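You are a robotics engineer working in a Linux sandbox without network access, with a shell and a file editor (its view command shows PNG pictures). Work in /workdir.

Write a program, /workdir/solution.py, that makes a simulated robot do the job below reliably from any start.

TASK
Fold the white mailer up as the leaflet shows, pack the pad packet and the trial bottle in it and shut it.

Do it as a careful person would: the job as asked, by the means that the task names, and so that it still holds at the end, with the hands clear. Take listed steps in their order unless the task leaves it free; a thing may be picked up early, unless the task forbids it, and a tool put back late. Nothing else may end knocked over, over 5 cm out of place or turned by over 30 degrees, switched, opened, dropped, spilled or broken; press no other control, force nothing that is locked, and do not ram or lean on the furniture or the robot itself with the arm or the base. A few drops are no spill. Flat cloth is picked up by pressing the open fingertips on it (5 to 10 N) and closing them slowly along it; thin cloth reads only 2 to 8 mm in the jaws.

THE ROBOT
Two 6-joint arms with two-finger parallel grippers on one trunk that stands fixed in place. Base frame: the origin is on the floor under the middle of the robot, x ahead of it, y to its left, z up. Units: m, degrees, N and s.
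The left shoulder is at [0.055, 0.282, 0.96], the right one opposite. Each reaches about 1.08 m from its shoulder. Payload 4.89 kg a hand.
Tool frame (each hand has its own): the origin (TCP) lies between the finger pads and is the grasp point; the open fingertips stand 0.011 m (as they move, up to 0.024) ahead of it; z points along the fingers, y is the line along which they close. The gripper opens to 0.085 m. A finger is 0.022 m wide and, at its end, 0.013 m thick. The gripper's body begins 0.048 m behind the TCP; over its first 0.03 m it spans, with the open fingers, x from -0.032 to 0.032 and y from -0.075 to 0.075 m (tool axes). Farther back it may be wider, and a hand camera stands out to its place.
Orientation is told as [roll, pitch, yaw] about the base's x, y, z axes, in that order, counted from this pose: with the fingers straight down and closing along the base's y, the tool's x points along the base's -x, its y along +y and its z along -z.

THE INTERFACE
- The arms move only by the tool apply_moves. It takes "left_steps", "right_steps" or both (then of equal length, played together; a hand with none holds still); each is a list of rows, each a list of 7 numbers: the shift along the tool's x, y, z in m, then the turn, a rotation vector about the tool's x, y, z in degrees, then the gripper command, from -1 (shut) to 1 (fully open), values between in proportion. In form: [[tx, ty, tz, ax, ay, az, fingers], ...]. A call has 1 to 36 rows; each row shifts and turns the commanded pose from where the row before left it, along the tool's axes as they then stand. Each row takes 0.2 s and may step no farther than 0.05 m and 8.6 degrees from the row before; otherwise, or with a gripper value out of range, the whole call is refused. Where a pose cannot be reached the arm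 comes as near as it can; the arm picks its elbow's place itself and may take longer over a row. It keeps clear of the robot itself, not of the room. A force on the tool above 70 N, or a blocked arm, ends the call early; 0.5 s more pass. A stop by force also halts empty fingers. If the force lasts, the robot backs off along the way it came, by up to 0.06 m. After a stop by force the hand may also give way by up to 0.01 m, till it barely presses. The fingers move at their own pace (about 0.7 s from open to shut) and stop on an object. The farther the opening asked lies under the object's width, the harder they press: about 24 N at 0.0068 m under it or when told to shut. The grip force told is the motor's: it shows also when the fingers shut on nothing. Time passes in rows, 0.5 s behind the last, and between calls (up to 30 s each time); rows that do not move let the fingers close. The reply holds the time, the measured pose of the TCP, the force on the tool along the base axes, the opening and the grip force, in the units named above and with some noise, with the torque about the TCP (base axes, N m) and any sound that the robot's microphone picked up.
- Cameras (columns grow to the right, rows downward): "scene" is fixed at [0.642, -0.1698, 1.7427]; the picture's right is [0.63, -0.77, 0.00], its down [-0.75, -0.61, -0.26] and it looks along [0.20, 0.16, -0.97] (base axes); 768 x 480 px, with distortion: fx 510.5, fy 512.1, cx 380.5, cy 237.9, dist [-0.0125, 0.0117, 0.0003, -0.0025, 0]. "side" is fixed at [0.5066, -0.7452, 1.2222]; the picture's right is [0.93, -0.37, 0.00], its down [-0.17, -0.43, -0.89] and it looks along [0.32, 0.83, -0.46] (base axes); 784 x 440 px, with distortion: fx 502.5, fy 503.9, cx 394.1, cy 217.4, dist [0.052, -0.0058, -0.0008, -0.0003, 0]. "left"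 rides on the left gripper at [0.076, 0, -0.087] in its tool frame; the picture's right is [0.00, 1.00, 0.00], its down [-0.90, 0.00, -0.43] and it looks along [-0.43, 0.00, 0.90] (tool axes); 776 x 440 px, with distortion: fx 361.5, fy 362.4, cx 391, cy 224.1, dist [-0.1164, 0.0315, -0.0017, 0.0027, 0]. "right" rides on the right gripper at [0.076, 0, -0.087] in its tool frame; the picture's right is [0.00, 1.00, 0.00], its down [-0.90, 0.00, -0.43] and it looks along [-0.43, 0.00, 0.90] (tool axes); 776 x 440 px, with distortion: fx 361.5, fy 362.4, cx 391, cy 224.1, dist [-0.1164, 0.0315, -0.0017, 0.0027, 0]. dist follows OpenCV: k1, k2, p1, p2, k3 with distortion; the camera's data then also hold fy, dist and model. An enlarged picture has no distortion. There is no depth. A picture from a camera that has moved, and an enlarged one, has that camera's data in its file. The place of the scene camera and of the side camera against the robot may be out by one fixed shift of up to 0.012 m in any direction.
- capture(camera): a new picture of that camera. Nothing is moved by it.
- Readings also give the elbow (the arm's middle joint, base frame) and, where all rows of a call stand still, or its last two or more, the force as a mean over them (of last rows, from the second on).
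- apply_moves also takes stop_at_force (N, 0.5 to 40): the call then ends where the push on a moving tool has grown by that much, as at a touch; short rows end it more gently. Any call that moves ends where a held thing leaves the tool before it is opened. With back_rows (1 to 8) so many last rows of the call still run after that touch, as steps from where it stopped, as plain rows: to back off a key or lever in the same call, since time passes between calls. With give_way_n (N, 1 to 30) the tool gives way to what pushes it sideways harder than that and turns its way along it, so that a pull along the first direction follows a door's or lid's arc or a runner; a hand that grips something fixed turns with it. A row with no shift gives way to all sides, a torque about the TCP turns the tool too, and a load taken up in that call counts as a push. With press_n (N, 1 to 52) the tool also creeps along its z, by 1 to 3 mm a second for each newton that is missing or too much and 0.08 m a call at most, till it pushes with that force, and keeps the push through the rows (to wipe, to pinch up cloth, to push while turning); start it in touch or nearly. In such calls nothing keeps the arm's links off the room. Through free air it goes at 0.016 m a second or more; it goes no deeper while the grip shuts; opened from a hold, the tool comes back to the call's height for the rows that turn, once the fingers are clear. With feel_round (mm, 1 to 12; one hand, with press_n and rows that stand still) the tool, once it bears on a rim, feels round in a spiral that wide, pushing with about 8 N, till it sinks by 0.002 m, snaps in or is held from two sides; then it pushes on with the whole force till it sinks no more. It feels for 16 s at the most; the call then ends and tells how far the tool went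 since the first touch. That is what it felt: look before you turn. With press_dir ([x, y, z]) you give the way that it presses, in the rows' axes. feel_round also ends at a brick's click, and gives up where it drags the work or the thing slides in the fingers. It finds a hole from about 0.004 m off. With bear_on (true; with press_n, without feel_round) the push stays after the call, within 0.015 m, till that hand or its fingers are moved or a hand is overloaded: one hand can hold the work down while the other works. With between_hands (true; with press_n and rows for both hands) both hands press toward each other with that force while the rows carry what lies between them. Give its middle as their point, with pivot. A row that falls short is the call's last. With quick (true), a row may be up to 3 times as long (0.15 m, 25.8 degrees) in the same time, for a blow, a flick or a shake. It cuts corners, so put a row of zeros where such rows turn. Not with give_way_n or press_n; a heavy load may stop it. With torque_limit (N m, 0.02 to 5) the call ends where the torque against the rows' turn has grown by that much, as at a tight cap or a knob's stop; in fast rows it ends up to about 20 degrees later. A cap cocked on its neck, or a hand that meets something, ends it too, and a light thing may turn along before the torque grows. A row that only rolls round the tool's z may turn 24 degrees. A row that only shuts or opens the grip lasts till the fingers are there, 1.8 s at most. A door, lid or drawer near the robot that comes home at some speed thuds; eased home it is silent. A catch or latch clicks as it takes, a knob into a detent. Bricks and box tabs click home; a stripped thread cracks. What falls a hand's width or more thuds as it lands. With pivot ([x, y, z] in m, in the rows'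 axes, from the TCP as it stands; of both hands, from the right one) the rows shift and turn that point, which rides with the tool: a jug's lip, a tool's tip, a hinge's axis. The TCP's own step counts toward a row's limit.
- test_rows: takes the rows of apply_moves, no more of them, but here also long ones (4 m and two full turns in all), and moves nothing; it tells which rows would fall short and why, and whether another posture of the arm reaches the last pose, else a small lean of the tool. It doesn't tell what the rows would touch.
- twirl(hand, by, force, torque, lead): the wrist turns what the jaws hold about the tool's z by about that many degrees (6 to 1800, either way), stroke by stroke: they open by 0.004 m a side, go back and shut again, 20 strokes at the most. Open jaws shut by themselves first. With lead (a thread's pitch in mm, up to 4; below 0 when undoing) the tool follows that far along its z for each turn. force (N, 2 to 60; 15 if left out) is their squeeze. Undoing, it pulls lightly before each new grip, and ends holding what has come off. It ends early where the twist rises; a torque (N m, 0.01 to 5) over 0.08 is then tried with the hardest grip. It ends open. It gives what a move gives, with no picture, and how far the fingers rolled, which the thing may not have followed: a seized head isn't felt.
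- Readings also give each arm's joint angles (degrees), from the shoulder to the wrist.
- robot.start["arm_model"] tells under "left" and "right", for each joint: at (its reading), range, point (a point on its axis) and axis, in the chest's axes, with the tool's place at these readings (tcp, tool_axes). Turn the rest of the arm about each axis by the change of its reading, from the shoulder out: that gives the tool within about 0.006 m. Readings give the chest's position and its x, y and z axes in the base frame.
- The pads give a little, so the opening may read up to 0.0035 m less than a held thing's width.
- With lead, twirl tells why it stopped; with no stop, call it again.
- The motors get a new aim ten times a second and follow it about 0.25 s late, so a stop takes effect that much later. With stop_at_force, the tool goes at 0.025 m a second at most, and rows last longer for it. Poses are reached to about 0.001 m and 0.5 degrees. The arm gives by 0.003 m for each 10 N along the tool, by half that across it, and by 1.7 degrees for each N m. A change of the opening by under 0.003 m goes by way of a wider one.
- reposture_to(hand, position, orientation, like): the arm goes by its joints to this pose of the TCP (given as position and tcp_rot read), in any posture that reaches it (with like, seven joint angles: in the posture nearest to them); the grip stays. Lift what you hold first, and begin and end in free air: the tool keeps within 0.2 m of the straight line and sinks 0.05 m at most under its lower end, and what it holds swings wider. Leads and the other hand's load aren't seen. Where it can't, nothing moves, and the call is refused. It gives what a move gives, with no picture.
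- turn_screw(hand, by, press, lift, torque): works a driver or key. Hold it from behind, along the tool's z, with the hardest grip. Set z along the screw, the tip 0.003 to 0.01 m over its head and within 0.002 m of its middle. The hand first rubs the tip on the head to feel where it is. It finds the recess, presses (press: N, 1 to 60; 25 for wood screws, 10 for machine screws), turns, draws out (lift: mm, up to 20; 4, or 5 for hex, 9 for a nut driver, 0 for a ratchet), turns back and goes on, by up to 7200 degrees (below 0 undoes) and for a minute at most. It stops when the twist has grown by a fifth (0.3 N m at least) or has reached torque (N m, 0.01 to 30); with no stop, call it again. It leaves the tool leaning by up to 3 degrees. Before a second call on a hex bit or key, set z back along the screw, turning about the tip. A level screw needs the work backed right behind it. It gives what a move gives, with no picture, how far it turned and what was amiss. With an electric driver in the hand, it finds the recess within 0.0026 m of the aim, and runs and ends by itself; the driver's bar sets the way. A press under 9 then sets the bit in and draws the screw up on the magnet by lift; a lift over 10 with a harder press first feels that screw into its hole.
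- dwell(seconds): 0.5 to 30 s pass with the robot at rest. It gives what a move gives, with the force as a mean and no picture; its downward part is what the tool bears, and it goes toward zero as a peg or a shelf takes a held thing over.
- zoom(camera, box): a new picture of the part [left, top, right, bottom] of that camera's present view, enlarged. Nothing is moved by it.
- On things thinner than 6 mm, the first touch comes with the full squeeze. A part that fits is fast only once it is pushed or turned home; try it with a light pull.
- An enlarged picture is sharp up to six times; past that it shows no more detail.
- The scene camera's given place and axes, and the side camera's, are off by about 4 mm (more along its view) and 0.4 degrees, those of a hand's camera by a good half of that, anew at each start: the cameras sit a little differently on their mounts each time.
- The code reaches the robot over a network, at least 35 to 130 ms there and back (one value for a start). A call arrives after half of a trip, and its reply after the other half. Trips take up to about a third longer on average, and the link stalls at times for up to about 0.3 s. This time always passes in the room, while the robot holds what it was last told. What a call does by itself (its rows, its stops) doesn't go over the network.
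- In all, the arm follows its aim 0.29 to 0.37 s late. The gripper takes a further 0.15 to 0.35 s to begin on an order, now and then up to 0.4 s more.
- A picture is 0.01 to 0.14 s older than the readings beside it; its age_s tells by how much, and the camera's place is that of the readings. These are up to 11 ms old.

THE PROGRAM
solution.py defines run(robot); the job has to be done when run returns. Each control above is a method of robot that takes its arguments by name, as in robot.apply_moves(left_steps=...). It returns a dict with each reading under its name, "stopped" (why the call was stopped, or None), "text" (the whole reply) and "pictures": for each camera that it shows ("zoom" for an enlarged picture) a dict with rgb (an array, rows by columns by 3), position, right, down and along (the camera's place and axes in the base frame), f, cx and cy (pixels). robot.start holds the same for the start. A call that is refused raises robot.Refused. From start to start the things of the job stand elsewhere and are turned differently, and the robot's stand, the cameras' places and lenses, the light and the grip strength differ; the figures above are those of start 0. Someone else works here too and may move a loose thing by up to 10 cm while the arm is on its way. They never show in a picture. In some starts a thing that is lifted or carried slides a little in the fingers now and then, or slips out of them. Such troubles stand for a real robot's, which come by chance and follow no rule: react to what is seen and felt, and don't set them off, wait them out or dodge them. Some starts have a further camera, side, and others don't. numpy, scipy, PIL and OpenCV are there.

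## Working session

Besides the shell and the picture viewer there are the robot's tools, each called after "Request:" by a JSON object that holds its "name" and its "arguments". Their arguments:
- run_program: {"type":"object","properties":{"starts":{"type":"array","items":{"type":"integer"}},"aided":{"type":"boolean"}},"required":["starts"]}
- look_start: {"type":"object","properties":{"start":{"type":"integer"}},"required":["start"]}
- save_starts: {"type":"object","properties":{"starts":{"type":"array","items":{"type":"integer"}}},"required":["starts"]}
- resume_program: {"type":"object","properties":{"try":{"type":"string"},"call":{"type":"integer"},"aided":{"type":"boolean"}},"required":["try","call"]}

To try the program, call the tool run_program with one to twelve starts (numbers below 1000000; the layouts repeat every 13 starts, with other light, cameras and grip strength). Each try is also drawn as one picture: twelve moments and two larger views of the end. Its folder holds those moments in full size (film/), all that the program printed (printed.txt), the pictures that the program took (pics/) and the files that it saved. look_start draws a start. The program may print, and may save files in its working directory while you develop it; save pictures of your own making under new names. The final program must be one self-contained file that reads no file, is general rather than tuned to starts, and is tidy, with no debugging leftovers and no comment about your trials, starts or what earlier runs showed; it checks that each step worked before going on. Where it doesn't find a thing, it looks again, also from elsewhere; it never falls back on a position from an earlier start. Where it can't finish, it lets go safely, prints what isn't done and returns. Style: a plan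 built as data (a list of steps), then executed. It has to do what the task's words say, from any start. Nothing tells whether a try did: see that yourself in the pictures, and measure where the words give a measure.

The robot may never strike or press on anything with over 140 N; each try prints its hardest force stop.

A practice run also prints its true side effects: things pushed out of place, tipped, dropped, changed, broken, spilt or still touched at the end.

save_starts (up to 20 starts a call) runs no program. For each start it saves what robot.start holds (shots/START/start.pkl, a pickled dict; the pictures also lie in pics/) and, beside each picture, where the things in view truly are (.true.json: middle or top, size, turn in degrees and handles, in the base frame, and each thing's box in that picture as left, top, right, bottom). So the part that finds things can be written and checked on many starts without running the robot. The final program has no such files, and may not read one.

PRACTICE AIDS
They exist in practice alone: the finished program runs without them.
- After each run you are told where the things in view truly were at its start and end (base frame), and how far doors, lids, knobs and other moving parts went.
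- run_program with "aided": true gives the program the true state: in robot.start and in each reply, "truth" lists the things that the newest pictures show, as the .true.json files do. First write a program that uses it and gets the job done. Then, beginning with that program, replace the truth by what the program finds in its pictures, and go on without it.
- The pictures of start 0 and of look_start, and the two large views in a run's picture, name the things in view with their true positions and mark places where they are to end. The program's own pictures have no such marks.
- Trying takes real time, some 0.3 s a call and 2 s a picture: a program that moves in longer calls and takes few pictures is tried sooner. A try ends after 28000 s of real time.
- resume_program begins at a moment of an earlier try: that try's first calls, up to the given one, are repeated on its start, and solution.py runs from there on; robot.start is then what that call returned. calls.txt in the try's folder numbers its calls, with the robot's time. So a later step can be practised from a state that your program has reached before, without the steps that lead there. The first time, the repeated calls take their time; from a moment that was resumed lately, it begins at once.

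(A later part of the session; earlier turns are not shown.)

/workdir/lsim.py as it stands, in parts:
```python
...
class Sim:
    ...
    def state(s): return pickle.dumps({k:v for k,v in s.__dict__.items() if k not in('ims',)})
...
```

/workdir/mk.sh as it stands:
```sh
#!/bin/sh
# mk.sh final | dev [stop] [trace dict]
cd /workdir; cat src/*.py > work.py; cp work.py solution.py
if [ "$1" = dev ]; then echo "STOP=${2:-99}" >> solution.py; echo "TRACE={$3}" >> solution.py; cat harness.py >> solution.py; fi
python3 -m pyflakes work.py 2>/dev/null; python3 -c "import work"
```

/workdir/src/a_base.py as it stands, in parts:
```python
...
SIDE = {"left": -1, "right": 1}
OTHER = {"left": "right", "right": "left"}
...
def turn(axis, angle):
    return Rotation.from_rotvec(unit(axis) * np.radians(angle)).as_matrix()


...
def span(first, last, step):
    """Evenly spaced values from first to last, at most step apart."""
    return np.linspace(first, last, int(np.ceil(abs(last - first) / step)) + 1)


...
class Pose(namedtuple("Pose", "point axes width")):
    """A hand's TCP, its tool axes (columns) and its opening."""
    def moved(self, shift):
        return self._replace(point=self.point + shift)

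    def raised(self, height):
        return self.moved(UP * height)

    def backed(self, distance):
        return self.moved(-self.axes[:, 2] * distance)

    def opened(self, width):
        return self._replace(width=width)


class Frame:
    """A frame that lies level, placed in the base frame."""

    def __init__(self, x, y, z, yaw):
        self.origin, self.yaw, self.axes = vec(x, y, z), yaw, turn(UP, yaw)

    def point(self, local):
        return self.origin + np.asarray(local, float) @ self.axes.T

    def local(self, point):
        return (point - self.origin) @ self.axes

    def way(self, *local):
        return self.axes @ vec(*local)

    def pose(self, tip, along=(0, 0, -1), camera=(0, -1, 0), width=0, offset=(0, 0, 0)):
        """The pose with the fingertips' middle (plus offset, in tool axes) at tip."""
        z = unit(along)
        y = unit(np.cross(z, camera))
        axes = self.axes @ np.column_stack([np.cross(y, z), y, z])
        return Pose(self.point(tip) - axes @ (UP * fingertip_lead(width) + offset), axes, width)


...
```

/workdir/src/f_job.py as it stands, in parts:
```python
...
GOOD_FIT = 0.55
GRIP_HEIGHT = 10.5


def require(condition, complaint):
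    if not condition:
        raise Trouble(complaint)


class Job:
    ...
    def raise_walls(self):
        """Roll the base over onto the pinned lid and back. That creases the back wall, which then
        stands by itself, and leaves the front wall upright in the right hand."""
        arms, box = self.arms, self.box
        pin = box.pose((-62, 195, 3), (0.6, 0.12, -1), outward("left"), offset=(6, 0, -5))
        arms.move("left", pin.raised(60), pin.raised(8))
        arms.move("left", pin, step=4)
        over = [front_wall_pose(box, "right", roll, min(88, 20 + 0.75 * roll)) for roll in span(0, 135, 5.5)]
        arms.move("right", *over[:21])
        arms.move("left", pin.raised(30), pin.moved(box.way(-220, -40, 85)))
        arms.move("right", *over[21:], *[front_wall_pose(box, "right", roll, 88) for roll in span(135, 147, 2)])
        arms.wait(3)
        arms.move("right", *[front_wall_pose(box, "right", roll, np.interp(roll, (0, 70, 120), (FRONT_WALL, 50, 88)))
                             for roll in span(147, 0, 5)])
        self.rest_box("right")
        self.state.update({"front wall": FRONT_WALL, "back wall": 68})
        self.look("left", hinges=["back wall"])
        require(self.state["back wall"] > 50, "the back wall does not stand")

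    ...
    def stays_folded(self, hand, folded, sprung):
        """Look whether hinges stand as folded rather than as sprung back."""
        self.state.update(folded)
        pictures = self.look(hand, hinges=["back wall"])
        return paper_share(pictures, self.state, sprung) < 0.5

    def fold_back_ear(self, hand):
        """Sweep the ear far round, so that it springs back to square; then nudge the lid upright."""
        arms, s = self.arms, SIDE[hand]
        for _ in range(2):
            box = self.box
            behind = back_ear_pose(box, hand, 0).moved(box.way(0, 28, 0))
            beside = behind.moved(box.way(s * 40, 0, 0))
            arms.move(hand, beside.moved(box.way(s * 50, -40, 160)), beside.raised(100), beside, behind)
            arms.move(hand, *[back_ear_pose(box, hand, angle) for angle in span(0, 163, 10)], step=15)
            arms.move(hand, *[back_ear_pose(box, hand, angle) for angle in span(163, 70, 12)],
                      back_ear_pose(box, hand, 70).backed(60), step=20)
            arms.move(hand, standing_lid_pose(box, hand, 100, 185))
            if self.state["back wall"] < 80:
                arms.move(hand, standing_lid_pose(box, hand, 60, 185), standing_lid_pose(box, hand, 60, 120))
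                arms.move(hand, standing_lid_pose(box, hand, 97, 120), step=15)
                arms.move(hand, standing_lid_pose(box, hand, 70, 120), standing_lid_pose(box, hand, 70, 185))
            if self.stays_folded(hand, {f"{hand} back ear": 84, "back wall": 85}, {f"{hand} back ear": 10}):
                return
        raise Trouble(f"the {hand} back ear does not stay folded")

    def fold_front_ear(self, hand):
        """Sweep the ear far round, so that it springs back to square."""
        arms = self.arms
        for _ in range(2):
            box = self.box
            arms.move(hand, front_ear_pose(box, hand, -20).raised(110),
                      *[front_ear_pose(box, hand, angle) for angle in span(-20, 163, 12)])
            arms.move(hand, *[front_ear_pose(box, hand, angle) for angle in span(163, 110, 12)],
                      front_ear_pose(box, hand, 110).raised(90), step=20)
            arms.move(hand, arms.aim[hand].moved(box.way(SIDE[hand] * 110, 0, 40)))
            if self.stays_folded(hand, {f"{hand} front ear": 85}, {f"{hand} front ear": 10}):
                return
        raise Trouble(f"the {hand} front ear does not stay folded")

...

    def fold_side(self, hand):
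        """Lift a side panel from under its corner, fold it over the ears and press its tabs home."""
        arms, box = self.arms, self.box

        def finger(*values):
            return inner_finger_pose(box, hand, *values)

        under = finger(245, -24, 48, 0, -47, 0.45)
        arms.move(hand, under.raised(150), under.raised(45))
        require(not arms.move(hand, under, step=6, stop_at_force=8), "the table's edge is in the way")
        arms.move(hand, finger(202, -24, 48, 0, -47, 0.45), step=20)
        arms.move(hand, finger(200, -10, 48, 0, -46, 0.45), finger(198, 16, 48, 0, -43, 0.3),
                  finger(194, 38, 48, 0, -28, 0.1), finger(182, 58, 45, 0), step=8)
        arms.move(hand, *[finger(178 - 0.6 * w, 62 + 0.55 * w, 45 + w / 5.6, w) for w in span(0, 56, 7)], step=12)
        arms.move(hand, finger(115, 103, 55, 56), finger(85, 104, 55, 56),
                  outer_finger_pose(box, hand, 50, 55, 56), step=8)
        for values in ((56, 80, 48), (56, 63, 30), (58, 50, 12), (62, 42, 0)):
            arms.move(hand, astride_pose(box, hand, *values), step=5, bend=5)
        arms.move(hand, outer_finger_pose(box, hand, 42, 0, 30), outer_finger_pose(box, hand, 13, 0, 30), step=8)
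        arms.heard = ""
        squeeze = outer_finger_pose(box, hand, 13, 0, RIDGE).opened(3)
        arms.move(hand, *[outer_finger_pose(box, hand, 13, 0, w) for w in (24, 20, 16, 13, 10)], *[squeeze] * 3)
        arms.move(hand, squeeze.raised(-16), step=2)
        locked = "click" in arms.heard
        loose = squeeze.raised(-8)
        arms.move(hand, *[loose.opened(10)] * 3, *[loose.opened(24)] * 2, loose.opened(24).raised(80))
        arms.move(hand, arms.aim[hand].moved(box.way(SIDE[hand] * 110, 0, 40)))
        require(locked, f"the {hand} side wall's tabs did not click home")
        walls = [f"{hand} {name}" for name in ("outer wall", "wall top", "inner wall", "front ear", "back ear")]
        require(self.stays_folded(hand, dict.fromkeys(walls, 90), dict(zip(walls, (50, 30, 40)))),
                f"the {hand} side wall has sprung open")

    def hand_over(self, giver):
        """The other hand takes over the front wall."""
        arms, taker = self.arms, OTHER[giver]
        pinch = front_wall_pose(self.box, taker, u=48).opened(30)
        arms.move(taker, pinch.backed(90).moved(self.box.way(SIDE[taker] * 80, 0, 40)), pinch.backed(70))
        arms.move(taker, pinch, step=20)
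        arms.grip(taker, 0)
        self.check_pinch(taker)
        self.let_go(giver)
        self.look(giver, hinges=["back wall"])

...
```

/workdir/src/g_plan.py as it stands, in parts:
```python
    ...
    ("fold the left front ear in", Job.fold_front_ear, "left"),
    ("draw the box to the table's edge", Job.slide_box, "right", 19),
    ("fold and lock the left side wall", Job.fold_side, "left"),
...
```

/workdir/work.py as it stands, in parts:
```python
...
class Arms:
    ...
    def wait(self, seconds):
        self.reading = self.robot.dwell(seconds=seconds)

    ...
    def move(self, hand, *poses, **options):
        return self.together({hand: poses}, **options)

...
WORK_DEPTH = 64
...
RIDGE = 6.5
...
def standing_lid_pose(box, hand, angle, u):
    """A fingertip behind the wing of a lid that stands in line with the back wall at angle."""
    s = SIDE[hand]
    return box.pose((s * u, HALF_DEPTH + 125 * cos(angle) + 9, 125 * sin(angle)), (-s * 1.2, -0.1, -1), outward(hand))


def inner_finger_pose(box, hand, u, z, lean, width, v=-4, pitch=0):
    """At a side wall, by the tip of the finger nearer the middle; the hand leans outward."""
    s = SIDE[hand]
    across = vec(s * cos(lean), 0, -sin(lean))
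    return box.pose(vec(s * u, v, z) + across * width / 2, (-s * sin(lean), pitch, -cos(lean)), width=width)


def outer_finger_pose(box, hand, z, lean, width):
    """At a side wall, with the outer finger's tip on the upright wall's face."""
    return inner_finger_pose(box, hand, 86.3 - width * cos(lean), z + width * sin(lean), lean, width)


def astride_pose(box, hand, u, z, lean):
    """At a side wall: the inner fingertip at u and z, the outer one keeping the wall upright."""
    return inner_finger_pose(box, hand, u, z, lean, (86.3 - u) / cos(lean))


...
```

Request:
{"name": "resume_program", "arguments": {"try": "046_start0", "call": 92, "aided": true}}

```text
start 0: the program ran to its end; ended at 236 s after 72 calls; force stops 0; side effects: mailer front is still touched; picture: runs/048_start0/film.png
truly, at the start (base frame, m): white mailer middle [0.729, -0.036, 0.741], turned -55.0 degrees; pad packet middle [0.857, 0.331, 0.749], turned 96.0 degrees; white mailer inside top [0.732, -0.034, 0.742], turned -55.0 degrees; trial bottle middle [0.777, -0.314, 0.75], turned 146.0 degrees; white mailer left inner wall middle [0.623, 0.117, 0.741], turned to -0.0 degrees (shut 90.0, open 0.0); white mailer left wall top middle [0.642, 0.089, 0.741], turned to -0.0 degrees (shut 90.0, open 0.0); white mailer right front ear middle [0.721, -0.172, 0.741], turned to -0.0 degrees (shut 90.0, open 0.0); white mailer left outer wall middle [0.662, 0.061, 0.741], turned to -0.0 degrees (shut 90.0, open 0.0); white mailer left back ear middle [0.737, 0.1, 0.741], turned to 0.0 degrees (shut 90.0, open 0.0); white mailer front wall middle [0.659, -0.085, 0.741], turned to 0.0 degrees (shut 90.0, open 0.0); white mailer left lid wing middle [0.811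, 0.145, 0.741], turned to 0.0 degrees (shut 90.0, open 0.0); white mailer left front ear middle [0.599, 0.004, 0.741], turned to -0.0 degrees (shut 90.0, open 0.0); white mailer right outer wall middle [0.796, -0.133, 0.741], turned to -0.0 degrees (shut 90.0, open 0.0); white mailer right wall top middle [0.816, -0.161, 0.741], turned to 0.0 degrees (shut 90.0, open 0.0); white mailer right inner wall middle [0.835, -0.189, 0.741], turned to 0.0 degrees (shut 90.0, open 0.0); white mailer back wall middle [0.799, 0.013, 0.741], turned to -0.0 degrees (shut 90.0, open 0.0)
truly, at the end (base frame, m): white mailer middle [0.611, 0.002, 0.742], turned -89.0 degrees; pad packet middle [0.854, 0.38, 0.749], turned 180.0 degrees; white mailer inside top [0.615, 0.002, 0.742], turned -89.0 degrees; trial bottle middle [0.775, -0.379, 0.75], turned 180.0 degrees; white mailer right front ear middle [0.557, -0.106, 0.772], turned to 0.8 degrees (shut 90.0, open 0.0); white mailer front wall middle [0.556, 0.001, 0.774], turned to 86.7 degrees (shut 90.0, open 0.0); white mailer right outer wall middle [0.612, -0.116, 0.742], turned to 0.2 degrees (shut 90.0, open 0.0); white mailer left wall top middle [0.61, 0.129, 0.793], turned to 35.0 degrees (shut 90.0, open 0.0); white mailer right wall top middle [0.613, -0.15, 0.742], turned to 0.6 degrees (shut 90.0, open 0.0); white mailer left inner wall middle [0.611, 0.102, 0.81], turned to 67.1 degrees (shut 90.0, open 0.0); white mailer left lid wing middle [0.683, 0.104, 0.857], turned to 1.1 degrees (shut 90.0, open 0.0); white mailer right back ear middle [0.67, -0.105, 0.771], turned to 0.6 degrees (shut 90.0, open 0.0); white mailer back wall middle [0.67, 0.002, 0.773], turned to 80.9 degrees (shut 90.0, open 0.0); white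 mailer right lid wing middle [0.685, -0.099, 0.857], turned to 0.5 degrees (shut 90.0, open 0.0); white mailer right inner wall middle [0.613, -0.184, 0.742], turned to -0.0 degrees (shut 90.0, open 0.0); white mailer left outer wall middle [0.61, 0.108, 0.766], turned to 49.8 degrees (shut 90.0, open 0.0)
truly, parts that move: white mailer left inner wall turns from 90 (shut) to 0 (open) degrees: -0 at the start, -0 to 117.2 on the way, 67.1 at the end; white mailer left wall top turns from 90 (shut) to 0 (open) degrees: -0 at the start, -0 to 70.7 on the way, 35 at the end; white mailer right front ear turns from 90 (shut) to 0 (open) degrees: -0 at the start, -0 to 0.8 on the way, 0.8 at the end; white mailer left outer wall turns from 90 (shut) to 0 (open) degrees: -0 at the start, -0 to 90.4 on the way, 49.8 at the end; white mailer left back ear turns from 90 (shut) to 0 (open) degrees: 0 at the start, 0 to 162.2 on the way, 84.1 at the end; white mailer front wall turns from 90 (shut) to 0 (open) degrees: 0 at the start, -69.5 to 87.5 on the way, 86.7 at the end; white mailer left lid wing turns from 90 (shut) to 0 (open) degrees: 0 at the start, 0 to 10.7 on the way, 1.1 at the end; white mailer left front ear turns from 90 (shut) to 0 (open) degrees: -0 at the start, -0 to 159.4 on the way, 84.6 at the end
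ar in  call 121 t=177 real=89 drift [-2.1  1.7  0.5] [-0.4 -0.7 -1.5] w 85.1 2.1
   fit #127 q=0.70 [657.7   1.5 740.1 -89.5] {'back wall': 80} err [0.5 0.7 0.5] tilt 0 | Bw=80 Fw=87 LBe=84 LFe=82
   share 0.11 {'left front ear': 10}
== 8 draw the box to the table's edge  call 128 t=194 real=115 drift [0.1 1.  0.5] [-0.4 -0.7 -1.5] w 85.4 2.1
  .130 L1011 ('r', array([0., 1., 1.]), 2.1) [ -0.9 -46.7   1.9] -0.5 1 Bw=79 Fw=86 LBe=84 LFe=82
== 9 fold and lock the left side wall  call 131 t=198 real=121 drift [0.1 1.1 0.5] [ 0.1  0.3 -0.9] w 85.4 2.1
  .133 L1024 ('l', array([0., 0., 0.]), 0.0) [-0.5  0.   0.9] 0.5 1 Bw=79 Fw=87 LFe=82
  .135 L1025 ('l', array([-0.,  0., -0.]), 0.0) [-0.5  0.   1.9] 0.5 1 Bw=79 Fw=87 LFe=82
  .137 L1026 ('l', array([-0.,  0.,  0.]), 0.0) [-0.5  0.   1.9] -0.5 1 Bw=79 Fw=87 LFe=82
  .139 L1027 ('l', array([-1., -0., -0.]), 0.0) [ 0.5 -0.   1.9] -0.5 1 Bw=79 Fw=87 LBe=84 LFe=82 Liw=7 Low=32 Lwt=7
  .141 L1029 ('l', array([ 0., -0., -1.]), 56.1) [-0.5  0.   1.9] -0.5 1 Bw=79 Fw=87 LBe=84 LFe=86 Liw=6 Low=57 Lwt=6
  .143 L1030 ('l', array([-1.,  1.,  0.]), 56.5) [ 0.5 -0.   0.9] -0.5 1 Bw=79 Fw=87 LBe=91 LFe=90 Liw=13 Low=90 Lwt=32
  .145 L1033 ('l', array([1., 1., 2.]), 45.5) [-0.5  0.   0.9] -0.5 0 Bw=79 Fw=87 LBe=91 LFe=90 Liw=13 Low=90 Lwt=51
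  .147 L1033 ('l', array([-1.,  1.,  4.]), 34.8) [ 0.5 -0.   0.9] -0.5 0 Bw=79 Fw=87 LBe=96 LFe=90 Liw=25 Low=90 Lwt=71
  .149 L1033 ('l', array([-1., -0.,  1.]), 28.8) [-0.5  1.   0.9] -0.5 0 Bw=79 Fw=87 LBe=95 LFe=90 Liw=57 Low=90 Lwt=68
  .151 L1033 ('l', array([0., 0., 2.]), 24.6) [-0.5  0.   0.9] -0.5 0 Bw=80 Fw=87 LBe=92 LFe=90 Liw=76 Low=90 Lwt=65
  .153 L1034 ('l', array([-1.,  0.,  2.]), 30.7) [-0.5  0.   0.9] -0.5 0 Bw=80 Fw=87 LBe=92 LFe=90 Liw=92 Low=90 Lwt=62
  .155 L1037 ('l', array([-1., -0.,  0.]), 6.3) [ 0.5 -0.   1.9] -0.5 0 Bw=80 Fw=87 LBe=90 LFe=90 Liw=117 Low=90 Lwt=63
   force 156 [-1.5  4.2 16.4] [ 0.5 -0.8 -0.3]
  .157 L1038 ('l', array([-4., -1., 16.]), 6.3) [ 0.5 -0.   1.9] -0.5 0 Bw=81 Fw=87 LBe=90 LFe=90 Liw=116 Low=90 Lwt=64
  .159 L1041 ('l', array([-0.,  0., -0.]), 23.9) [-0.5  0.   1.9] 0.5 1 Fw=87 LBe=84 LFe=85 Liw=67 Low=51 Lwt=35
  .161 L1042 ('l', array([ 0., -1., -0.]), 23.9) [-0.5  0.   0.9] 0.5 1 Bw=81 Fw=87 Liw=67 Low=50 Lwt=35
FAILED Trouble("the left side wall's tabs did not click home") [('fold_side', 'require(locked, f"the {hand} side wall\'s tabs did not click home")'), ('require', 'raise Trouble(complaint)')]
Bw=81 Fw=87 Liw=67 Low=50 Lwt=35
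```

```bash
cd /workdir && for r in 012 018 022 023 025 026 027 028 029 030; do echo "=== $r"; cat runs/${r}_*/printed.txt | grep -v "^      " | cut -c1-150 | sed 's/\[0\.[0-9]*, [-0-9.]*, 0\.7[0-9]*\]//' | head -32; done
```

```text
=== 012
 #5  -93.0 0 
 left t 15.4 p [0.709  0.1011 0.7671] err [-0.4  0.8  5.2] rot [-13.4, -19.5, -93.1] F [-5.6, -0.2, 17.2] w 0.0
MARK ready t=19.4
     F [ 0.27 -1.19 -0.29]
quick z#10  -90.0 0 Fw=42
held z#12  -90.0 0 Fw=92
     F [-0.12 -1.47  0.59]
     F [ 0.25 -1.08  0.31]
long z#14  -89.0 0 Fw=53
cycles z#19  -89.0 0 Fw=53
held z#21  -89.0 0 Fw=62
     F [-0.11 -0.24 -0.43]
held z#23  -89.0 0 Fw=77
     F [ 0.07 -0.77 -0.2 ]
held z#25  -89.0 0 Fw=92
     F [-0.28 -1.22  0.15]
held z#27  -89.0 0 Fw=112
     F [ 0.59 -1.02  0.63]
held z#29  -89.0 0 Fw=131
     F [-0.31 -1.14  0.62]
held z#31  -89.0 0 Fw=139 LFe=-2 RFe=-2
     F [-1.21 -1.4   2.51]
held z#33  -89.0 0 Fw=145 LFe=-13 RFe=-13
     F [ 0.47 -1.29  8.04]
free z#35  -89.0 0 Fw=87 LFe=-5 RFe=-5
back z#39  -89.0 0 Fw=49 LFe=-4 RFe=-4
free z#41  -89.0 0 Fw=69 LFe=-4 RFe=-4
back z#43  -89.0 0 Fw=27 LFe=-2 RFe=-2
free z#45  -89.0 0 Fw=53 LFe=-2 RFe=-2
back z#47  -89.0 0 Fw=3
free z#49  -89.0 0 Fw=29 LFe=-2 RFe=-2
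=== 018
released z#27  -87.0 0 Bw=70 Fw=46
ready z#32  -87.0 0 Bw=70
at 85 z#34  -87.0 0 Bw=91
   free z#36  -87.0 0 Bw=84
at 95 z#38  -87.0 0 Bw=102
   free z#40  -87.0 0 Bw=84
at 105 z#42  -87.0 0 Bw=114
   free z#44  -87.0 0 Bw=84
at 115 z#46  -87.0 0 Bw=125 lid=1
   free z#48  -87.0 0 Bw=84 lid=1
at 125 z#50  -87.0 0 Bw=134 lid=1
   free z#52  -87.0 0 Bw=84 lid=1
at 135 z#54  -87.0 0 Bw=140 LBe=-2 lid=1 RBe=-2
   free z#56  -87.0 0 Bw=84 LBe=-1 lid=1 RBe=-1
at 142 z#58  -86.0 0 Bw=143 LBe=-5 lid=1 RBe=-5
   free z#60  -86.0 0 Bw=84 LBe=-1 lid=1 RBe=-1
at 146 z#62  -86.0 0 Bw=144 LBe=-6 lid=1 RBe=-6
   free z#64  -86.0 0 Bw=84 LBe=-1 lid=1 RBe=-1
held z#66  -86.0 0 Bw=145 LBe=-10 lid=1 RBe=-10
   free z#68  -86.0 0 Bw=85 LBe=-1 lid=1 RBe=-1
   later z#69  -86.0 0 Bw=85 LBe=-1 lid=1 RBe=-1
MARK x t=196.6
=== 022
 #41  -88.0 3 Bw=83 Fw=92 LBe=83 LFe=86 Llidwg=1 lid=1
s30 z#46  -88.0 3 Bw=83 Fw=92 LBe=83 LFe=88 Liw=7 Llidwg=1 Low=32 Lwt=8
s50 z#48  -88.0 3 Bw=83 Fw=92 LBe=83 LFe=89 Liw=6 Llidwg=1 Low=57 Lwt=6
caught z#50  -88.0 3 Bw=81 Fw=92 LBe=90 LFe=90 Liw=13 Llidwg=1 Low=90 Lwt=32 lid=1
flat z#52  -88.0 2 Bw=82 Fw=92 LBe=90 LFe=90 Liw=34 Llidwg=1 Low=90 Lwt=66 lid=1
down z#54  -88.0 2 Bw=82 Fw=91 LBe=90 LFe=90 Liw=109 Llidwg=1 Low=90 Lwt=67
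squeezed z#56  -88.0 2 Bw=82 Fw=91 LBe=90 LFe=90 Liw=114 Llidwg=1 Low=90 Lwt=67
let go z#58  -88.0 2 Bw=82 Fw=92 Liw=71 Llidwg=1 Low=82 Lwt=43 lid=1
MARK side t=113.0
=== 023
[-82.27334368  -3.53085261  53.6       ] [ 64.69928591 -55.59183756  56.7       ]
 #62  -88.0 1 Bw=82 Fw=91 LBe=90 LFe=90 Liw=117 Llidwg=1 Low=90 Lwt=63
{'name': 'white mailer', 'centre': , 'size': [0.171, 0.107, 0.002], 'yaw': -88.0, 'tilt': 1, 'foot_top_z': [0.739, 0.744]}
{'name': 'pad packet', 'centre': , 'size': [0.08, 0.055, 0.019], 'yaw': -1.0, 'tilt': 0, 'foot_top_z': [0.74, 0.759]}
{'name': 'white mailer inside', 'top': , 'size': [0.132, 0.081], 'yaw': -88.0}
{'name': 'trial bottle', 'centre': , 'size': [0.095, 0.046, 0.02], 'yaw': -73.0, 'tilt': 0, 'foot_top_z': [0.74, 0.76]}
{'name': 'white mailer right front ear', 'centre': , 'handles': [[0.563, -0.019, 0.767]], 'moves': 'turns', 'axis': [0.0, 0.0, 1
{'name': 'white mailer right inner wall', 'centre': , 'handles': [[0.62, -0.101, 0.743]], 'moves': 'turns', 'axis': [-1.0, -0.03
{'name': 'white mailer right wall top', 'centre': , 'moves': 'turns', 'axis': [-1.0, -0.03, -0.02], 'pivot': [0.617, -0.042, 0.7
{'name': 'white mailer right outer wall', 'centre': , 'moves': 'turns', 'axis': [-1.0, -0.03, -0.02], 'pivot': [0.615, 0.022, 0.7
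{'name': 'white mailer front wall', 'centre': , 'moves': 'turns', 'axis': [-0.03, 1.0, 0.0], 'pivot': [0.559, 0.106, 0.741], 'now
{'name': 'white mailer right back ear', 'centre': , 'handles': [[0.673, -0.015, 0.769]], 'moves': 'turns', 'axis': [-0.12, 0.0, -
{'name': 'white mailer left back ear', 'centre': , 'handles': [[0.625, 0.192, 0.774]], 'moves': 'turns', 'axis': [0.12, 0.0, 0.99
{'name': 'white mailer left inner wall', 'centre': , 'handles': [[0.61, 0.189, 0.753]], 'moves': 'turns', 'axis': [1.0, 0.03, 0.0
{'name': 'white mailer left wall top', 'centre': [0.609, 0.191, 0.807], 'moves': 'turns', 'axis': [1.0, 0.03, 0.02], 'pivot': [0.609, 0.193, 0.806], '
{'name': 'white mailer left outer wall', 'centre': , 'moves': 'turns', 'axis': [1.0, 0.03, 0.02], 'pivot': [0.61, 0.193, 0.742], 
{'name': 'white mailer left lid wing', 'centre': [0.675, 0.211, 0.859], 'handles': [[0.675, 0.235, 0.87]], 'moves': 'turns', 'axis': [0.1, 0.0, 0.99],
{'name': 'white mailer right lid wing', 'centre': [0.678, 0.01, 0.861], 'handles': [[0.679, -0.014, 0.872]], 'moves': 'turns', 'axis': [-0.06, 0.0, -1
{'name': 'white mailer left front ear', 'centre': , 'handles': [[0.598, 0.191, 0.767]], 'moves': 'turns', 'axis': [0.0, 0.0, -1.0],
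{'name': 'white mailer lid', 'centre': [0.677, 0.111, 0.86], 'moves': 'turns', 'axis': [0.03, -1.0, 0.0], 'pivot': [0.673, 0.111, 0.807], 'now': 0.7, 
{'name': 'white mailer tuck flap', 'centre': [0.685, 0.112, 0.94], 'handles': [[0.686, 0.112, 0.962]], 'moves': 'turns', 'axis': [0.03, -1.0, 0.0], 'p
{'name': 'white mailer back wall', 'centre': , 'moves': 'turns', 'axis': [0.03, -1.0, 0.0], 'pivot': [0.666, 0.109, 0.743], 'now':
 z#63  -88.0 1 Bw=82 Fw=91 LBe=90 LFe=90 Liw=117 Llidwg=1 Low=90 Lwt=63
 z#64  -88.0 1 Bw=82 Fw=91 LBe=90 LFe=90 Liw=117 Llidwg=1 Low=90 Lwt=63
 z#65  -88.0 1 Bw=82 Fw=91 LBe=90 LFe=90 Liw=117 Llidwg=1 Low=90 Lwt=63
 z#66  -88.0 1 Bw=82 Fw=91 LBe=90 LFe=90 Liw=117 Llidwg=1 Low=90 Lwt=63
=== 025
 #6  -88.0 0 
MARK pulled t=11.7
pinched z#11  -88.0 0 Fw=19 Rlidwg=1
top z#17  -88.0 149 Bw=144 Fw=-57 lid=5 RBe=-1 Rlidwg=1 Row=-4
top z#19  -88.0 164 Bw=145 Fw=-65 lid=19 RBe=-4 Rlidwg=1 Row=-3
Traceback (most recent call last):
  File "solution.py", line 6, in run
    roll(g); g.mark('rolled')
    ~~~~^^^
  File "/workdir/ex.py", line 53, in roll
    g.go('right',*[wallgrip(F,'right',t,el(t)) for t in span(a,b,2)]); see(g,'top',az=-10,at=(0,80,60))
    ~~~~^^^^^^^^^^^^^^^^^^^^^^^^^^^^^^^^^^^^^^^^^^^^^^^^^^^^^^^^^^^^^
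  File "/workdir/dev.py", line 107, in go
    def go(s,h,*way,step=0.04,ang=8.0,**kw): return s.play(**{h:s.path(h,*way,step=step,ang=ang)},**kw)
  File "/workdir/dev.py", line 70, in play
    if e>0.002: raise RuntimeError('UNREACH %s row %d/%d %s %s e=%.3f'%(h,j,n,np.round(a,3),np.round(q),e))
RuntimeError: UNREACH right row 4/5 [0.826 0.053 0.828] [ 17.  82.   2.  73.  67. -74.] e=0.012
=== 026
pinched z#11  -88.0 0 Fw=19
top z#17  -88.0 150 Bw=144 Fw=-62 lid=5 RBe=-2 Row=-4
held z#18  -89.0 151 Bw=144 Fw=-63 lid=6 RBe=-2 Row=-4
held z#19  -88.0 151 Bw=144 Fw=-64 lid=6 RBe=-2 Row=-3
down z#22  -88.0 0 Bw=68 Fw=90 Low=1 Row=1
down force 6.3
MARK rolled t=103.3
 #26  -88.0 0 Bw=68 Fw=90 Low=1 Row=1
b ear0 z#28  -88.0 0 Bw=68 Fw=90 Row=1
b ear90 z#30  -88.0 0 Bw=89 Fw=90 LBe=90
b ear z#32  -88.0 0 Bw=78 Fw=90 LBe=160
nudged z#37  -88.0 0 Bw=85 Fw=90 Llidwg=1 lid=1
f ear z#40  -88.0 0 Bw=85 Fw=90 LBe=83 LFe=165 Llidwg=1 lid=1
MARK ears t=134.8
 #45  -88.0 2 Bw=84 Fw=92 LBe=83 LFe=85 Llidwg=1 lid=1
s30 z#50  -88.0 1 Bw=84 Fw=91 LBe=83 LFe=87 Liw=7 Llidwg=1 Low=32 Lwt=8
s50 z#52  -88.0 2 Bw=83 Fw=92 LBe=83 LFe=89 Liw=6 Llidwg=1 Low=57 Lwt=6
caught z#54  -88.0 2 Bw=82 Fw=92 LBe=90 LFe=90 Liw=13 Llidwg=1 Low=90 Lwt=32 lid=1
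flat z#56  -88.0 1 Bw=82 Fw=91 LBe=90 LFe=90 Liw=24 Llidwg=1 Low=89 Lwt=76 lid=1
down z#58  -88.0 1 Bw=82 Fw=91 LBe=90 LFe=90 Liw=97 Llidwg=1 Low=90 Lwt=78
squeezed z#60  -88.0 1 Bw=83 Fw=91 LBe=90 LFe=90 Liw=109 Llidwg=1 Low=90 Lwt=71
let go z#62  -88.0 2 Bw=83 Fw=92 LBe=83 Liw=59 Llidwg=1 Lwt=43 lid=1
MARK side t=166.3
=== 027
 #45  -88.0 3 Bw=84 Fw=92 LBe=83 LFe=85 Llidwg=1 lid=1
caught z#52  -88.0 2 Bw=83 Fw=92 LBe=90 LFe=90 Liw=13 Llidwg=1 Low=90 Lwt=32 lid=1
MARK caught t=154.3
66 80 58 #55  -88.0 2 Bw=83 Fw=92 LBe=90 LFe=90 Liw=11 Llidwg=1 Low=90 Lwt=40
72 71 60 #57  -88.0 2 Bw=83 Fw=92 LBe=89 LFe=90 Liw=10 Llidwg=1 Low=89 Lwt=57
73 66 60 #59  -88.0 2 Bw=83 Fw=92 LBe=89 LFe=90 Liw=9 Llidwg=1 Low=88 Lwt=80
73 63 60 #61  -88.0 2 Bw=83 Fw=92 LBe=89 LFe=90 Liw=11 Llidwg=1 Low=88 Lwt=81
Traceback (most recent call last):
  File "solution.py", line 6, in run
    side1(g,'left'); g.mark('caught'); side2(g,'left')
  File "/workdir/ex.py", line 104, in side2
    g.go(h,I(a,z,t),step=0.005,ang=5); V('%d %d %d'%(a,z,t))
    ~~~~^^^^^^^^^^^^^^^^^^^^^^^^^^^^^
  File "/workdir/dev.py", line 107, in go
    def go(s,h,*way,step=0.04,ang=8.0,**kw): return s.play(**{h:s.path(h,*way,step=step,ang=ang)},**kw)
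  File "/workdir/dev.py", line 85, in play
    if 'stop_at_force' not in kw: raise RuntimeError('STOP %d %s'%(s.n,r['stopped']))
RuntimeError: STOP 62 stopped in row 3 (left hand): the held thing left the tool; the commanded pose is now the measured one
=== 028
66 80 58 #55  -88.0 2 Bw=83 Fw=92 LBe=90 LFe=90 Liw=11 Llidwg=1 Low=90 Lwt=40
72 71 60 #57  -88.0 2 Bw=83 Fw=92 LBe=89 LFe=90 Liw=11 Llidwg=1 Low=90 Lwt=56
73 66 60 #59  -88.0 2 Bw=83 Fw=92 LBe=89 LFe=90 Liw=8 Llidwg=1 Low=89 Lwt=76
73 63 60 #61  -88.0 2 Bw=83 Fw=92 LBe=89 LFe=90 Liw=11 Llidwg=1 Low=89 Lwt=77
72 58 45 #63  -88.0 1 Bw=83 Fw=92 LBe=89 LFe=90 Liw=15 Llidwg=1 Low=89 Lwt=78
70 50 25 #65  -88.0 1 Bw=83 Fw=91 LBe=90 LFe=90 Liw=54 Llidwg=1 Low=89 Lwt=86
70 42 5 #67  -88.0 1 Bw=84 Fw=91 LBe=90 LFe=90 Liw=65 Llidwg=1 Low=90 Lwt=89 lid=1
  (left the tool, row 3/3)
72 30 -5 #70  -88.0 0 Bw=85 Fw=90 LBe=91 LFe=94 Liw=70 Llidwg=1 Low=90 Lwt=95 lid=1
75 20 -8 #72  -88.0 0 Bw=85 Fw=90 LBe=91 LFe=94 Liw=70 Llidwg=1 Low=90 Lwt=95 lid=1
77 14 -8 #74  -88.0 0 Bw=85 Fw=90 LBe=92 LFe=94 Liw=71 Llidwg=1 Low=90 Lwt=94 lid=1
79 14 -8 #76  -88.0 0 Bw=85 Fw=90 LBe=92 LFe=94 Liw=71 Llidwg=1 Low=90 Lwt=94 lid=1
81 14 -8 #78  -88.0 0 Bw=85 Fw=90 LBe=91 LFe=94 Liw=71 Llidwg=1 Low=90 Lwt=94 lid=1
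let go #80  -88.0 0 Bw=85 Fw=90 Liw=40 Llidwg=1 Lwt=56 lid=1
=== 029
creased #55  -88.0 2 Bw=83 Fw=91 LBe=89 LFe=90 Liw=71 Llidwg=1 Low=89 Lwt=79 lid=1
open #57  -88.0 2 Bw=83 Fw=91 LBe=89 LFe=90 Liw=65 Llidwg=1 Low=89 Lwt=79 lid=1
MARK open t=161.1
w18 #60  -88.0 1 Bw=83 Fw=91 LBe=89 LFe=90 Liw=83 Llidwg=1 Low=89 Lwt=76 lid=1
w14 #62  -88.0 2 Bw=83 Fw=91 LBe=89 LFe=90 Liw=89 Llidwg=1 Low=89 Lwt=76 lid=1
w10 #64  -88.0 2 Bw=83 Fw=91 LBe=89 LFe=90 Liw=100 Llidwg=1 Low=90 Lwt=75 lid=1
z38 #66  -88.0 2 Bw=83 Fw=91 LBe=90 LFe=90 Liw=108 Llidwg=1 Low=90 Lwt=72
z35 #68  -88.0 1 Bw=83 Fw=91 LBe=90 LFe=90 Liw=108 Llidwg=1 Low=90 Lwt=72
z32 #70  -88.0 1 Bw=83 Fw=91 LBe=90 LFe=90 Liw=107 Llidwg=1 Low=90 Lwt=74
z29 #72  -88.0 0 Bw=83 Fw=90 LBe=90 LFe=90 Liw=101 Llidwg=1 Low=90 Lwt=79
z26 #74  -88.0 0 Bw=83 Fw=90 LBe=89 LFe=90 Liw=94 Llidwg=1 Low=90 Lwt=86
  NOTE 75 heard : click, click
z22 #76  -88.0 0 Bw=83 Fw=90 LBe=90 LFe=90 Liw=92 Llidwg=1 Low=90 Lwt=88
ajar #78  -88.0 1 Bw=83 Fw=91 LBe=89 LFe=90 Liw=92 Llidwg=1 Low=90 Lwt=87
let go #80  -88.0 2 Bw=83 Fw=91 Liw=92 Llidwg=1 Low=90 Lwt=87 lid=1
=== 030
creased #55  -88.0 2 Bw=83 Fw=91 LBe=90 LFe=90 Liw=57 Llidwg=1 Low=89 Lwt=88 lid=1
open #57  -88.0 2 Bw=84 Fw=91 LBe=89 LFe=89 Liw=65 Llidwg=1 Low=89 Lwt=80 lid=1
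closed #59  -88.0 2 Bw=84 Fw=91 LBe=90 LFe=90 Liw=108 Llidwg=1 Low=90 Lwt=72
  NOTE 60 heard : click, click
slid #61  -88.0 0 Bw=84 Fw=90 LBe=90 LFe=90 Liw=91 Llidwg=1 Low=90 Lwt=89
let go #63  -88.0 1 Bw=84 Fw=91 Liw=91 Llidwg=1 Low=90 Lwt=88 lid=1
 #65  -88.0 1 Bw=84 Fw=91 Liw=91 Llidwg=1 Low=90 Lwt=88 lid=1
both z#69  -88.0 1 Bw=84 Fw=91 LBe=89 LFe=90 Liw=91 Low=90 Lwt=88
swapped z#72  -88.0 1 Bw=84 Fw=91 LBe=89 LFe=90 Liw=91 Llidwg=1 Low=90 Lwt=88 lid=1
MARK swapped t=180.6
b ear0 z#75  -88.0 1 Bw=84 Fw=91 LBe=89 LFe=90 Liw=91 Low=90 Lwt=88
b ear90 z#77  -88.0 1 Fw=91 LBe=89 LFe=90 Liw=91 Low=90 Lwt=88 RBe=91
b ear z#79  -88.0 1 Bw=84 Fw=90 LBe=89 LFe=90 Liw=91 Low=90 Lwt=88 RBe=164
f ear z#83  -88.0 1 Bw=84 Fw=90 LBe=89 LFe=90 Liw=91 Low=90 Lwt=88 RBe=85 RFe=164
MARK ears t=204.9
caught z#92  -88.0 1 Fw=90 LBe=89 LFe=90 Liw=92 Low=90 Lwt=88 RBe=90 RFe=90 Riw=13 Row=90 Rwt=33
  (left the tool, row 8/17)
creased #95  -88.0 0 Fw=90 LBe=89 LFe=90 Liw=92 Low=90 Lwt=88 RBe=90 RFe=90 Riw=50 Row=90 Rwt=94
open #97  -88.0 0 Fw=90 LBe=89 LFe=90 Liw=92 Low=90 Lwt=88 RBe=90 RFe=90 Riw=50 Row=90 Rwt=94
closed #99  -88.0 0 Fw=90 LBe=89 LFe=90 Liw=92 Low=90 Lwt=88 RBe=89 RFe=90 Riw=78 Row=89 Rwt=90
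slid #101  -88.0 0 Fw=90 LBe=89 LFe=90 Liw=92 Low=90 Lwt=88 RBe=89 RFe=90 Riw=78 Row=89 Rwt=90
let go #103  -88.0 0 Bw=84 Fw=90 LBe=89 LFe=90 Liw=92 Low=90 Lwt=88 lid=1 Riw=44 Rwt=53
MARK tray t=237.3
 #107  -88.0 0 Bw=84 Fw=90 LBe=89 LFe=90 Liw=92 Low=90 Lwt=88 lid=1 Riw=44 Rwt=53
```

```bash
cd /workdir && python3 - <<'E'
p='/workdir/src/a_base.py'
s=open(p).read()
s=s.replace('''class Frame:
    """A frame that lies level, placed in the base frame."""
''','''class Frame:
    """A frame placed in the base frame; it lies level until it is swung."""
''')
s=s.replace('''    def opened(self, width):
        return self._replace(width=width)
''','''    def opened(self, width):
        return self._replace(width=width)

    def swung(self, pivot, rotation):
        return Pose(pivot + rotation @ (self.point - pivot), rotation @ self.axes, self.width)
''')
s=s.replace('''    def point(self, local):
        return self.origin +''','''    def swung(self, pivot, rotation):
        frame = Frame(*(pivot + rotation @ (self.origin - pivot)), self.yaw)
        frame.axes = rotation @ self.axes
        return frame

    def point(self, local):
        return self.origin +''')
open(p,'w').write(s)
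p='/workdir/src/f_job.py'
s=open(p).read()
s=s.replace("        arms.wait(3)\n","        arms.wait(30)\n")
s=s.replace('''so that it springs back to square; then nudge the lid upright."""''','''so that it springs back to square."""''')
s=s.replace('''            if self.state["back wall"] < 80:
                arms.move(hand, standing_lid_pose(box, hand, 60, 185), standing_lid_pose(box, hand, 60, 120))
                arms.move(hand, standing_lid_pose(box, hand, 97, 120), step=15)
                arms.move(hand, standing_lid_pose(box, hand, 70, 120), standing_lid_pose(box, hand, 70, 185))
            if self.stays_folded(hand, {f"{hand} back ear": 84, "back wall": 85}, {f"{hand} back ear": 10}):
''','''            if self.stays_folded(hand, {f"{hand} back ear": 84, "back wall": 80}, {f"{hand} back ear": 10}):
''')
a=s.index('    def fold_side(self, hand):'); b=s.index('    def hand_over(')
s=s[:a]+'''    def fold_side(self, hand):
        """Fold and lock a side wall. The box is tipped forward over the table's edge meanwhile: the lid's
        weight then keeps the back wall upright, and the back ear low enough to fit under the wall's top."""
        arms, holder = self.arms, OTHER[hand]
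        edge, level = self.bench.point((0, -WORK_DEPTH, 0)), arms.aim[holder]
        tipping = [turn(self.bench.way(1, 0, 0), angle) for angle in span(0, TIPPED, 2)]
        arms.move(holder, *[level.swung(edge, rotation) for rotation in tipping])
        box = self.box.swung(edge, tipping[-1])
        self.nudge_lid(box, hand)
        self.raise_side(box, hand)
        locked = self.lock_side(box, hand)
        arms.move(holder, *[level.swung(edge, rotation) for rotation in tipping[::-1]])
        require(locked, f"the {hand} side wall's tabs did not click home")
        walls = [f"{hand} {name}" for name in ("outer wall", "wall top", "inner wall", "front ear", "back ear")]
        require(self.stays_folded(hand, dict.fromkeys(walls, 90), dict(zip(walls, (50, 30, 40)))),
                f"the {hand} side wall has sprung open")

    def nudge_lid(self, box, hand):
        """Push the standing lid forward, against the friction in the back wall's crease."""
        def finger(angle, u):
            return standing_lid_pose(box, hand, angle, u)

        self.arms.move(hand, finger(90, 200), finger(60, 185), finger(60, 120))
        self.arms.move(hand, finger(97, 120), step=15)
        self.arms.move(hand, finger(70, 120), finger(70, 200), step=20)

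    def raise_side(self, box, hand):
        """Lift a side panel from under its corner, and catch it upright between the open fingers."""
        arms = self.arms

        def finger(*values):
            return inner_finger_pose(box, hand, *values)

        under = finger(245, -24, 48, 0, -47, 0.45)
        arms.move(hand, under.raised(150), under.raised(45))
        require(not arms.move(hand, under, step=6, stop_at_force=8), "the table's edge is in the way")
        arms.move(hand, finger(202, -24, 48, 0, -47, 0.45), step=20)
        arms.move(hand, finger(200, -10, 48, 0, -46, 0.45), finger(198, 16, 48, 0, -43, 0.3),
                  finger(194, 38, 48, 0, -28, 0.1), finger(182, 58, 45, 0), step=8)
        arms.move(hand, *[finger(178 - 0.6 * w, 62 + 0.55 * w, 45 + w / 5.6, w) for w in span(0, 56, 7)], step=12)
        arms.move(hand, finger(115, 103, 55, 56), finger(85, 104, 55, 56),
                  outer_finger_pose(box, hand, 50, 55, 56), step=8)

    def lock_side(self, box, hand):
        """Fold the inner wall down over the ears, close the fingers on the double wall and drag it down.
        Tell whether its tabs clicked home."""
        arms = self.arms
        for values in ((56, 80, 48), (56, 63, 30), (58, 50, 12), (62, 42, 0)):
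            arms.move(hand, astride_pose(box, hand, *values), step=5, bend=5)
        arms.move(hand, outer_finger_pose(box, hand, 42, 0, 30), outer_finger_pose(box, hand, 13, 0, 30), step=8)
        arms.heard = ""
        squeeze = outer_finger_pose(box, hand, 13, 0, RIDGE).opened(3)
        arms.move(hand, *[outer_finger_pose(box, hand, 13, 0, w) for w in (24, 20, 16, 13, 10)], *[squeeze] * 3)
        arms.move(hand, squeeze.backed(-16), step=2)
        locked = "click" in arms.heard
        loose = squeeze.backed(-8)
        arms.move(hand, *[loose.opened(10)] * 3, *[loose.opened(24)] * 2, loose.opened(24).backed(80))
        arms.move(hand, arms.aim[hand].moved(box.way(SIDE[hand] * 110, 0, 40)))
        return locked

'''+s[b:]
s=s.replace("GRIP_HEIGHT = 10.5\n","GRIP_HEIGHT = 10.5\nTIPPED = 16\n")
open(p,'w').write(s)
p='/workdir/src/g_plan.py'
s=open(p).read()
s=s.replace('Job.slide_box, "right", 19','Job.slide_box, "right", 12')
open(p,'w').write(s)
E
./mk.sh dev 16 "9:1,13:1"
```

```text
(no output)
```

Request:
{"name": "resume_program", "arguments": {"try": "046_start0", "call": 92, "aided": true}}

```text
start 0: the program ran to its end; ended at 276 s after 86 calls; force stops 0; side effects: mailer front is still touched; picture: runs/049_start0/film.png
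truly, at the start (base frame, m): white mailer middle [0.729, -0.036, 0.741], turned -55.0 degrees; pad packet middle [0.857, 0.331, 0.749], turned 96.0 degrees; white mailer inside top [0.732, -0.034, 0.742], turned -55.0 degrees; trial bottle middle [0.777, -0.314, 0.75], turned 146.0 degrees; white mailer left inner wall middle [0.623, 0.117, 0.741], turned to -0.0 degrees (shut 90.0, open 0.0); white mailer left wall top middle [0.642, 0.089, 0.741], turned to -0.0 degrees (shut 90.0, open 0.0); white mailer right front ear middle [0.721, -0.172, 0.741], turned to -0.0 degrees (shut 90.0, open 0.0); white mailer left outer wall middle [0.662, 0.061, 0.741], turned to -0.0 degrees (shut 90.0, open 0.0); white mailer left back ear middle [0.737, 0.1, 0.741], turned to 0.0 degrees (shut 90.0, open 0.0); white mailer front wall middle [0.659, -0.085, 0.741], turned to 0.0 degrees (shut 90.0, open 0.0); white mailer left lid wing middle [0.811, 0.145, 0.741], turned to 0.0 degrees (shut 90.0, open 0.0); white mailer left front ear middle [0.599, 0.004, 0.741], turned to -0.0 degrees (shut 90.0, open 0.0); white mailer right outer wall middle [0.796, -0.133, 0.741], turned to -0.0 degrees (shut 90.0, open 0.0); white mailer right wall top middle [0.816, -0.161, 0.741], turned to 0.0 degrees (shut 90.0, open 0.0); white mailer right inner wall middle [0.835, -0.189, 0.741], turned to 0.0 degrees (shut 90.0, open 0.0); white mailer back wall middle [0.799, 0.013, 0.741], turned to -0.0 degrees (shut 90.0, open 0.0)
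truly, at the end (base frame, m): white mailer middle [0.603, 0.002, 0.742], turned -89.0 degrees; pad packet middle [0.854, 0.38, 0.749], turned 180.0 degrees; white mailer inside top [0.607, 0.002, 0.743], turned -89.0 degrees; trial bottle middle [0.775, -0.379, 0.75], turned 180.0 degrees; white mailer right front ear middle [0.55, -0.106, 0.773], turned to 0.8 degrees (shut 90.0, open 0.0); white mailer front wall middle [0.548, 0.001, 0.774], turned to 86.8 degrees (shut 90.0, open 0.0); white mailer right outer wall middle [0.604, -0.116, 0.742], turned to 0.3 degrees (shut 90.0, open 0.0); white mailer right wall top middle [0.605, -0.15, 0.742], turned to 0.5 degrees (shut 90.0, open 0.0); white mailer right back ear middle [0.66, -0.105, 0.771], turned to 0.2 degrees (shut 90.0, open 0.0); white mailer back wall middle [0.659, 0.002, 0.773], turned to 87.2 degrees (shut 90.0, open 0.0); white mailer right lid wing middle [0.663, -0.099, 0.858], turned to 0.5 degrees (shut 90.0, open 0.0); white mailer lid middle [0.663, 0.002, 0.857], turned to 1.3 degrees (shut 90.0, open 0.0); white mailer right inner wall middle [0.605, -0.184, 0.742], turned to -0.0 degrees (shut 90.0, open 0.0); white mailer left front ear middle [0.571, 0.085, 0.774], turned to 89.5 degrees (shut 90.0, open 0.0); white mailer left inner wall middle [0.603, 0.083, 0.774], turned to 92.4 degrees (shut 90.0, open 0.0); white mailer left wall top middle [0.603, 0.086, 0.806], turned to 87.8 degrees (shut 90.0, open 0.0)
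truly, parts that move: white mailer left inner wall turns from 90 (shut) to 0 (open) degrees: -0 at the start, -0 to 105.6 on the way, 92.4 at the end; white mailer left wall top turns from 90 (shut) to 0 (open) degrees: -0 at the start, -0 to 103.9 on the way, 87.8 at the end; white mailer right front ear turns from 90 (shut) to 0 (open) degrees: -0 at the start, -0 to 0.8 on the way, 0.8 at the end; white mailer left outer wall turns from 90 (shut) to 0 (open) degrees: -0 at the start, -0 to 90.4 on the way, 89.6 at the end; white mailer left back ear turns from 90 (shut) to 0 (open) degrees: 0 at the start, 0 to 161.8 on the way, 89.5 at the end; white mailer front wall turns from 90 (shut) to 0 (open) degrees: 0 at the start, -70.4 to 87.8 on the way, 86.8 at the end; white mailer left lid wing turns from 90 (shut) to 0 (open) degrees: 0 at the start, 0 to 9.7 on the way, 1.2 at the end; white mailer left front ear turns from 90 (shut) to 0 (open) degrees: -0 at the start, -0 to 158.3 on the way, 89.5 at the end
[ 0.4 -2.   3.9] -0.5 15 Bw=87 Fw=86 LBe=90 LFe=90 Liw=13 Low=90 Lwt=50
  .152 L1069 ('l', array([-0.,  0.,  2.]), 34.6) [ 0.4 -2.   3.9] -0.5 15 Bw=87 Fw=86 LBe=90 LFe=90 Liw=11 Low=90 Lwt=84
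  .154 L1069 ('l', array([ 0., -0.,  3.]), 28.9) [ 0.4 -2.   3.9] -0.5 15 Bw=87 Fw=86 LBe=90 LFe=90 Liw=16 Low=90 Lwt=104
  .156 L1069 ('l', array([-0.,  1.,  0.]), 24.5) [-0.6 -2.   3.9] 0.5 15 Bw=87 Fw=86 LBe=90 LFe=90 Liw=34 Low=90 Lwt=103
  .158 L1070 ('l', array([ 0., -0.,  0.]), 30.4) [ 0.4 -2.   3.9] -0.5 15 Bw=87 Fw=86 LBe=90 LFe=90 Liw=51 Low=90 Lwt=103
  .160 L1073 ('l', array([ 0.,  0., -1.]), 6.3) [ 0.4 -2.   3.9] 0.5 15 Bw=87 Fw=87 LBe=90 LFe=90 Liw=106 Low=90 Lwt=75
   heard 161 click, click
   force 161 [-4.3  3.7 14.9] [-2.1 -0.6  4.3]
  .162 L1074 ('l', array([-4., -4., 15.]), 6.3) [ 0.4 -2.   2.9] -0.5 13 Bw=87 Fw=84 LBe=90 LFe=90 Liw=93 Low=90 Lwt=88
  .164 L1077 ('l', array([-1., -1., -0.]), 23.7) [ 0.4 -2.   3.9] -0.5 14 Fw=86 LBe=90 LFe=89 Liw=92 Low=90 Lwt=88
  .166 L1078 ('l', array([ 0., -0., -1.]), 23.7) [ 0.4 -2.   3.9] -0.5 14 Bw=87 Fw=86 LFe=89 Lwt=88
  .168 L1032 ('r', array([-0., -1.,  1.]), 2.1) [-0.6 -1.   0.9] 0.5 0 Bw=87 Fw=87 LFe=90 Lwt=88
  .170 L749 ('l', array([ 0., -0., -1.]), 85.2) [-0.6 -1.   1.9] 0.5 1 Bw=87 Fw=87 LFe=90 Liw=92 Lwt=88
   fit #172 q=0.53 [604.    1.7 740.1 -89.4] {'back wall': 88} err [ 0.3  1.  -0.4] tilt 1 | Bw=87 Fw=87 LFe=90 Liw=92 Lwt=88
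   fit #172 q=0.54 [604.    1.7 740.1 -89.4] {'back wall': 88} err [ 0.3  1.  -0.4] tilt 1 | Bw=87 Fw=87 LFe=90 Liw=92 Lwt=88
   fit #172 q=0.09 [633.1 -19.3 740.1 -60.8] {'back wall': 76} err [33.3 15.9 28.2] tilt 1 | Bw=87 Fw=87 LFe=90 Liw=92 Lwt=88
  .174 L749 ('l', array([-0., -0., -0.]), 85.2) [-0.6 -1.   1.9] 0.5 1 Bw=87 Fw=87 LFe=90 Liw=92 Lwt=88
   fit #176 q=0.43 [603.7   1.5 740.1 -89.4] {'back wall': 88} err [ 0.5  0.7 -0.4] tilt 1 | Bw=87 Fw=87 LFe=90 Liw=92 Lwt=88
   fit #176 q=0.42 [603.7   1.5 740.1 -89.4] {'back wall': 88} err [ 0.6  0.7 -0.4] tilt 1 | Bw=87 Fw=87 LFe=90 Liw=92 Lwt=88
   fit #176 q=0.02 [ 464.8  171.7  740.1 -142.7] {'back wall': 77} err [   7.1 -218.7  -53.7] tilt 1 | Bw=87 Fw=87 LFe=90 Liw=92 Lwt=88
FAILED Trouble('the mailer is not seen in the shape it should have') [('fold_side', 'require(self.stays_folded(hand, dict.fromkeys(walls, 90), dict(zip(wal'), ('stays_folded', 'pictures = self.look(hand, hinges=["back wall"])'), ('look', 'raise Trouble("the mailer is not seen in the shape it should have")')]
Bw=87 Fw=87 LFe=90 Liw=92 Lwt=88
```

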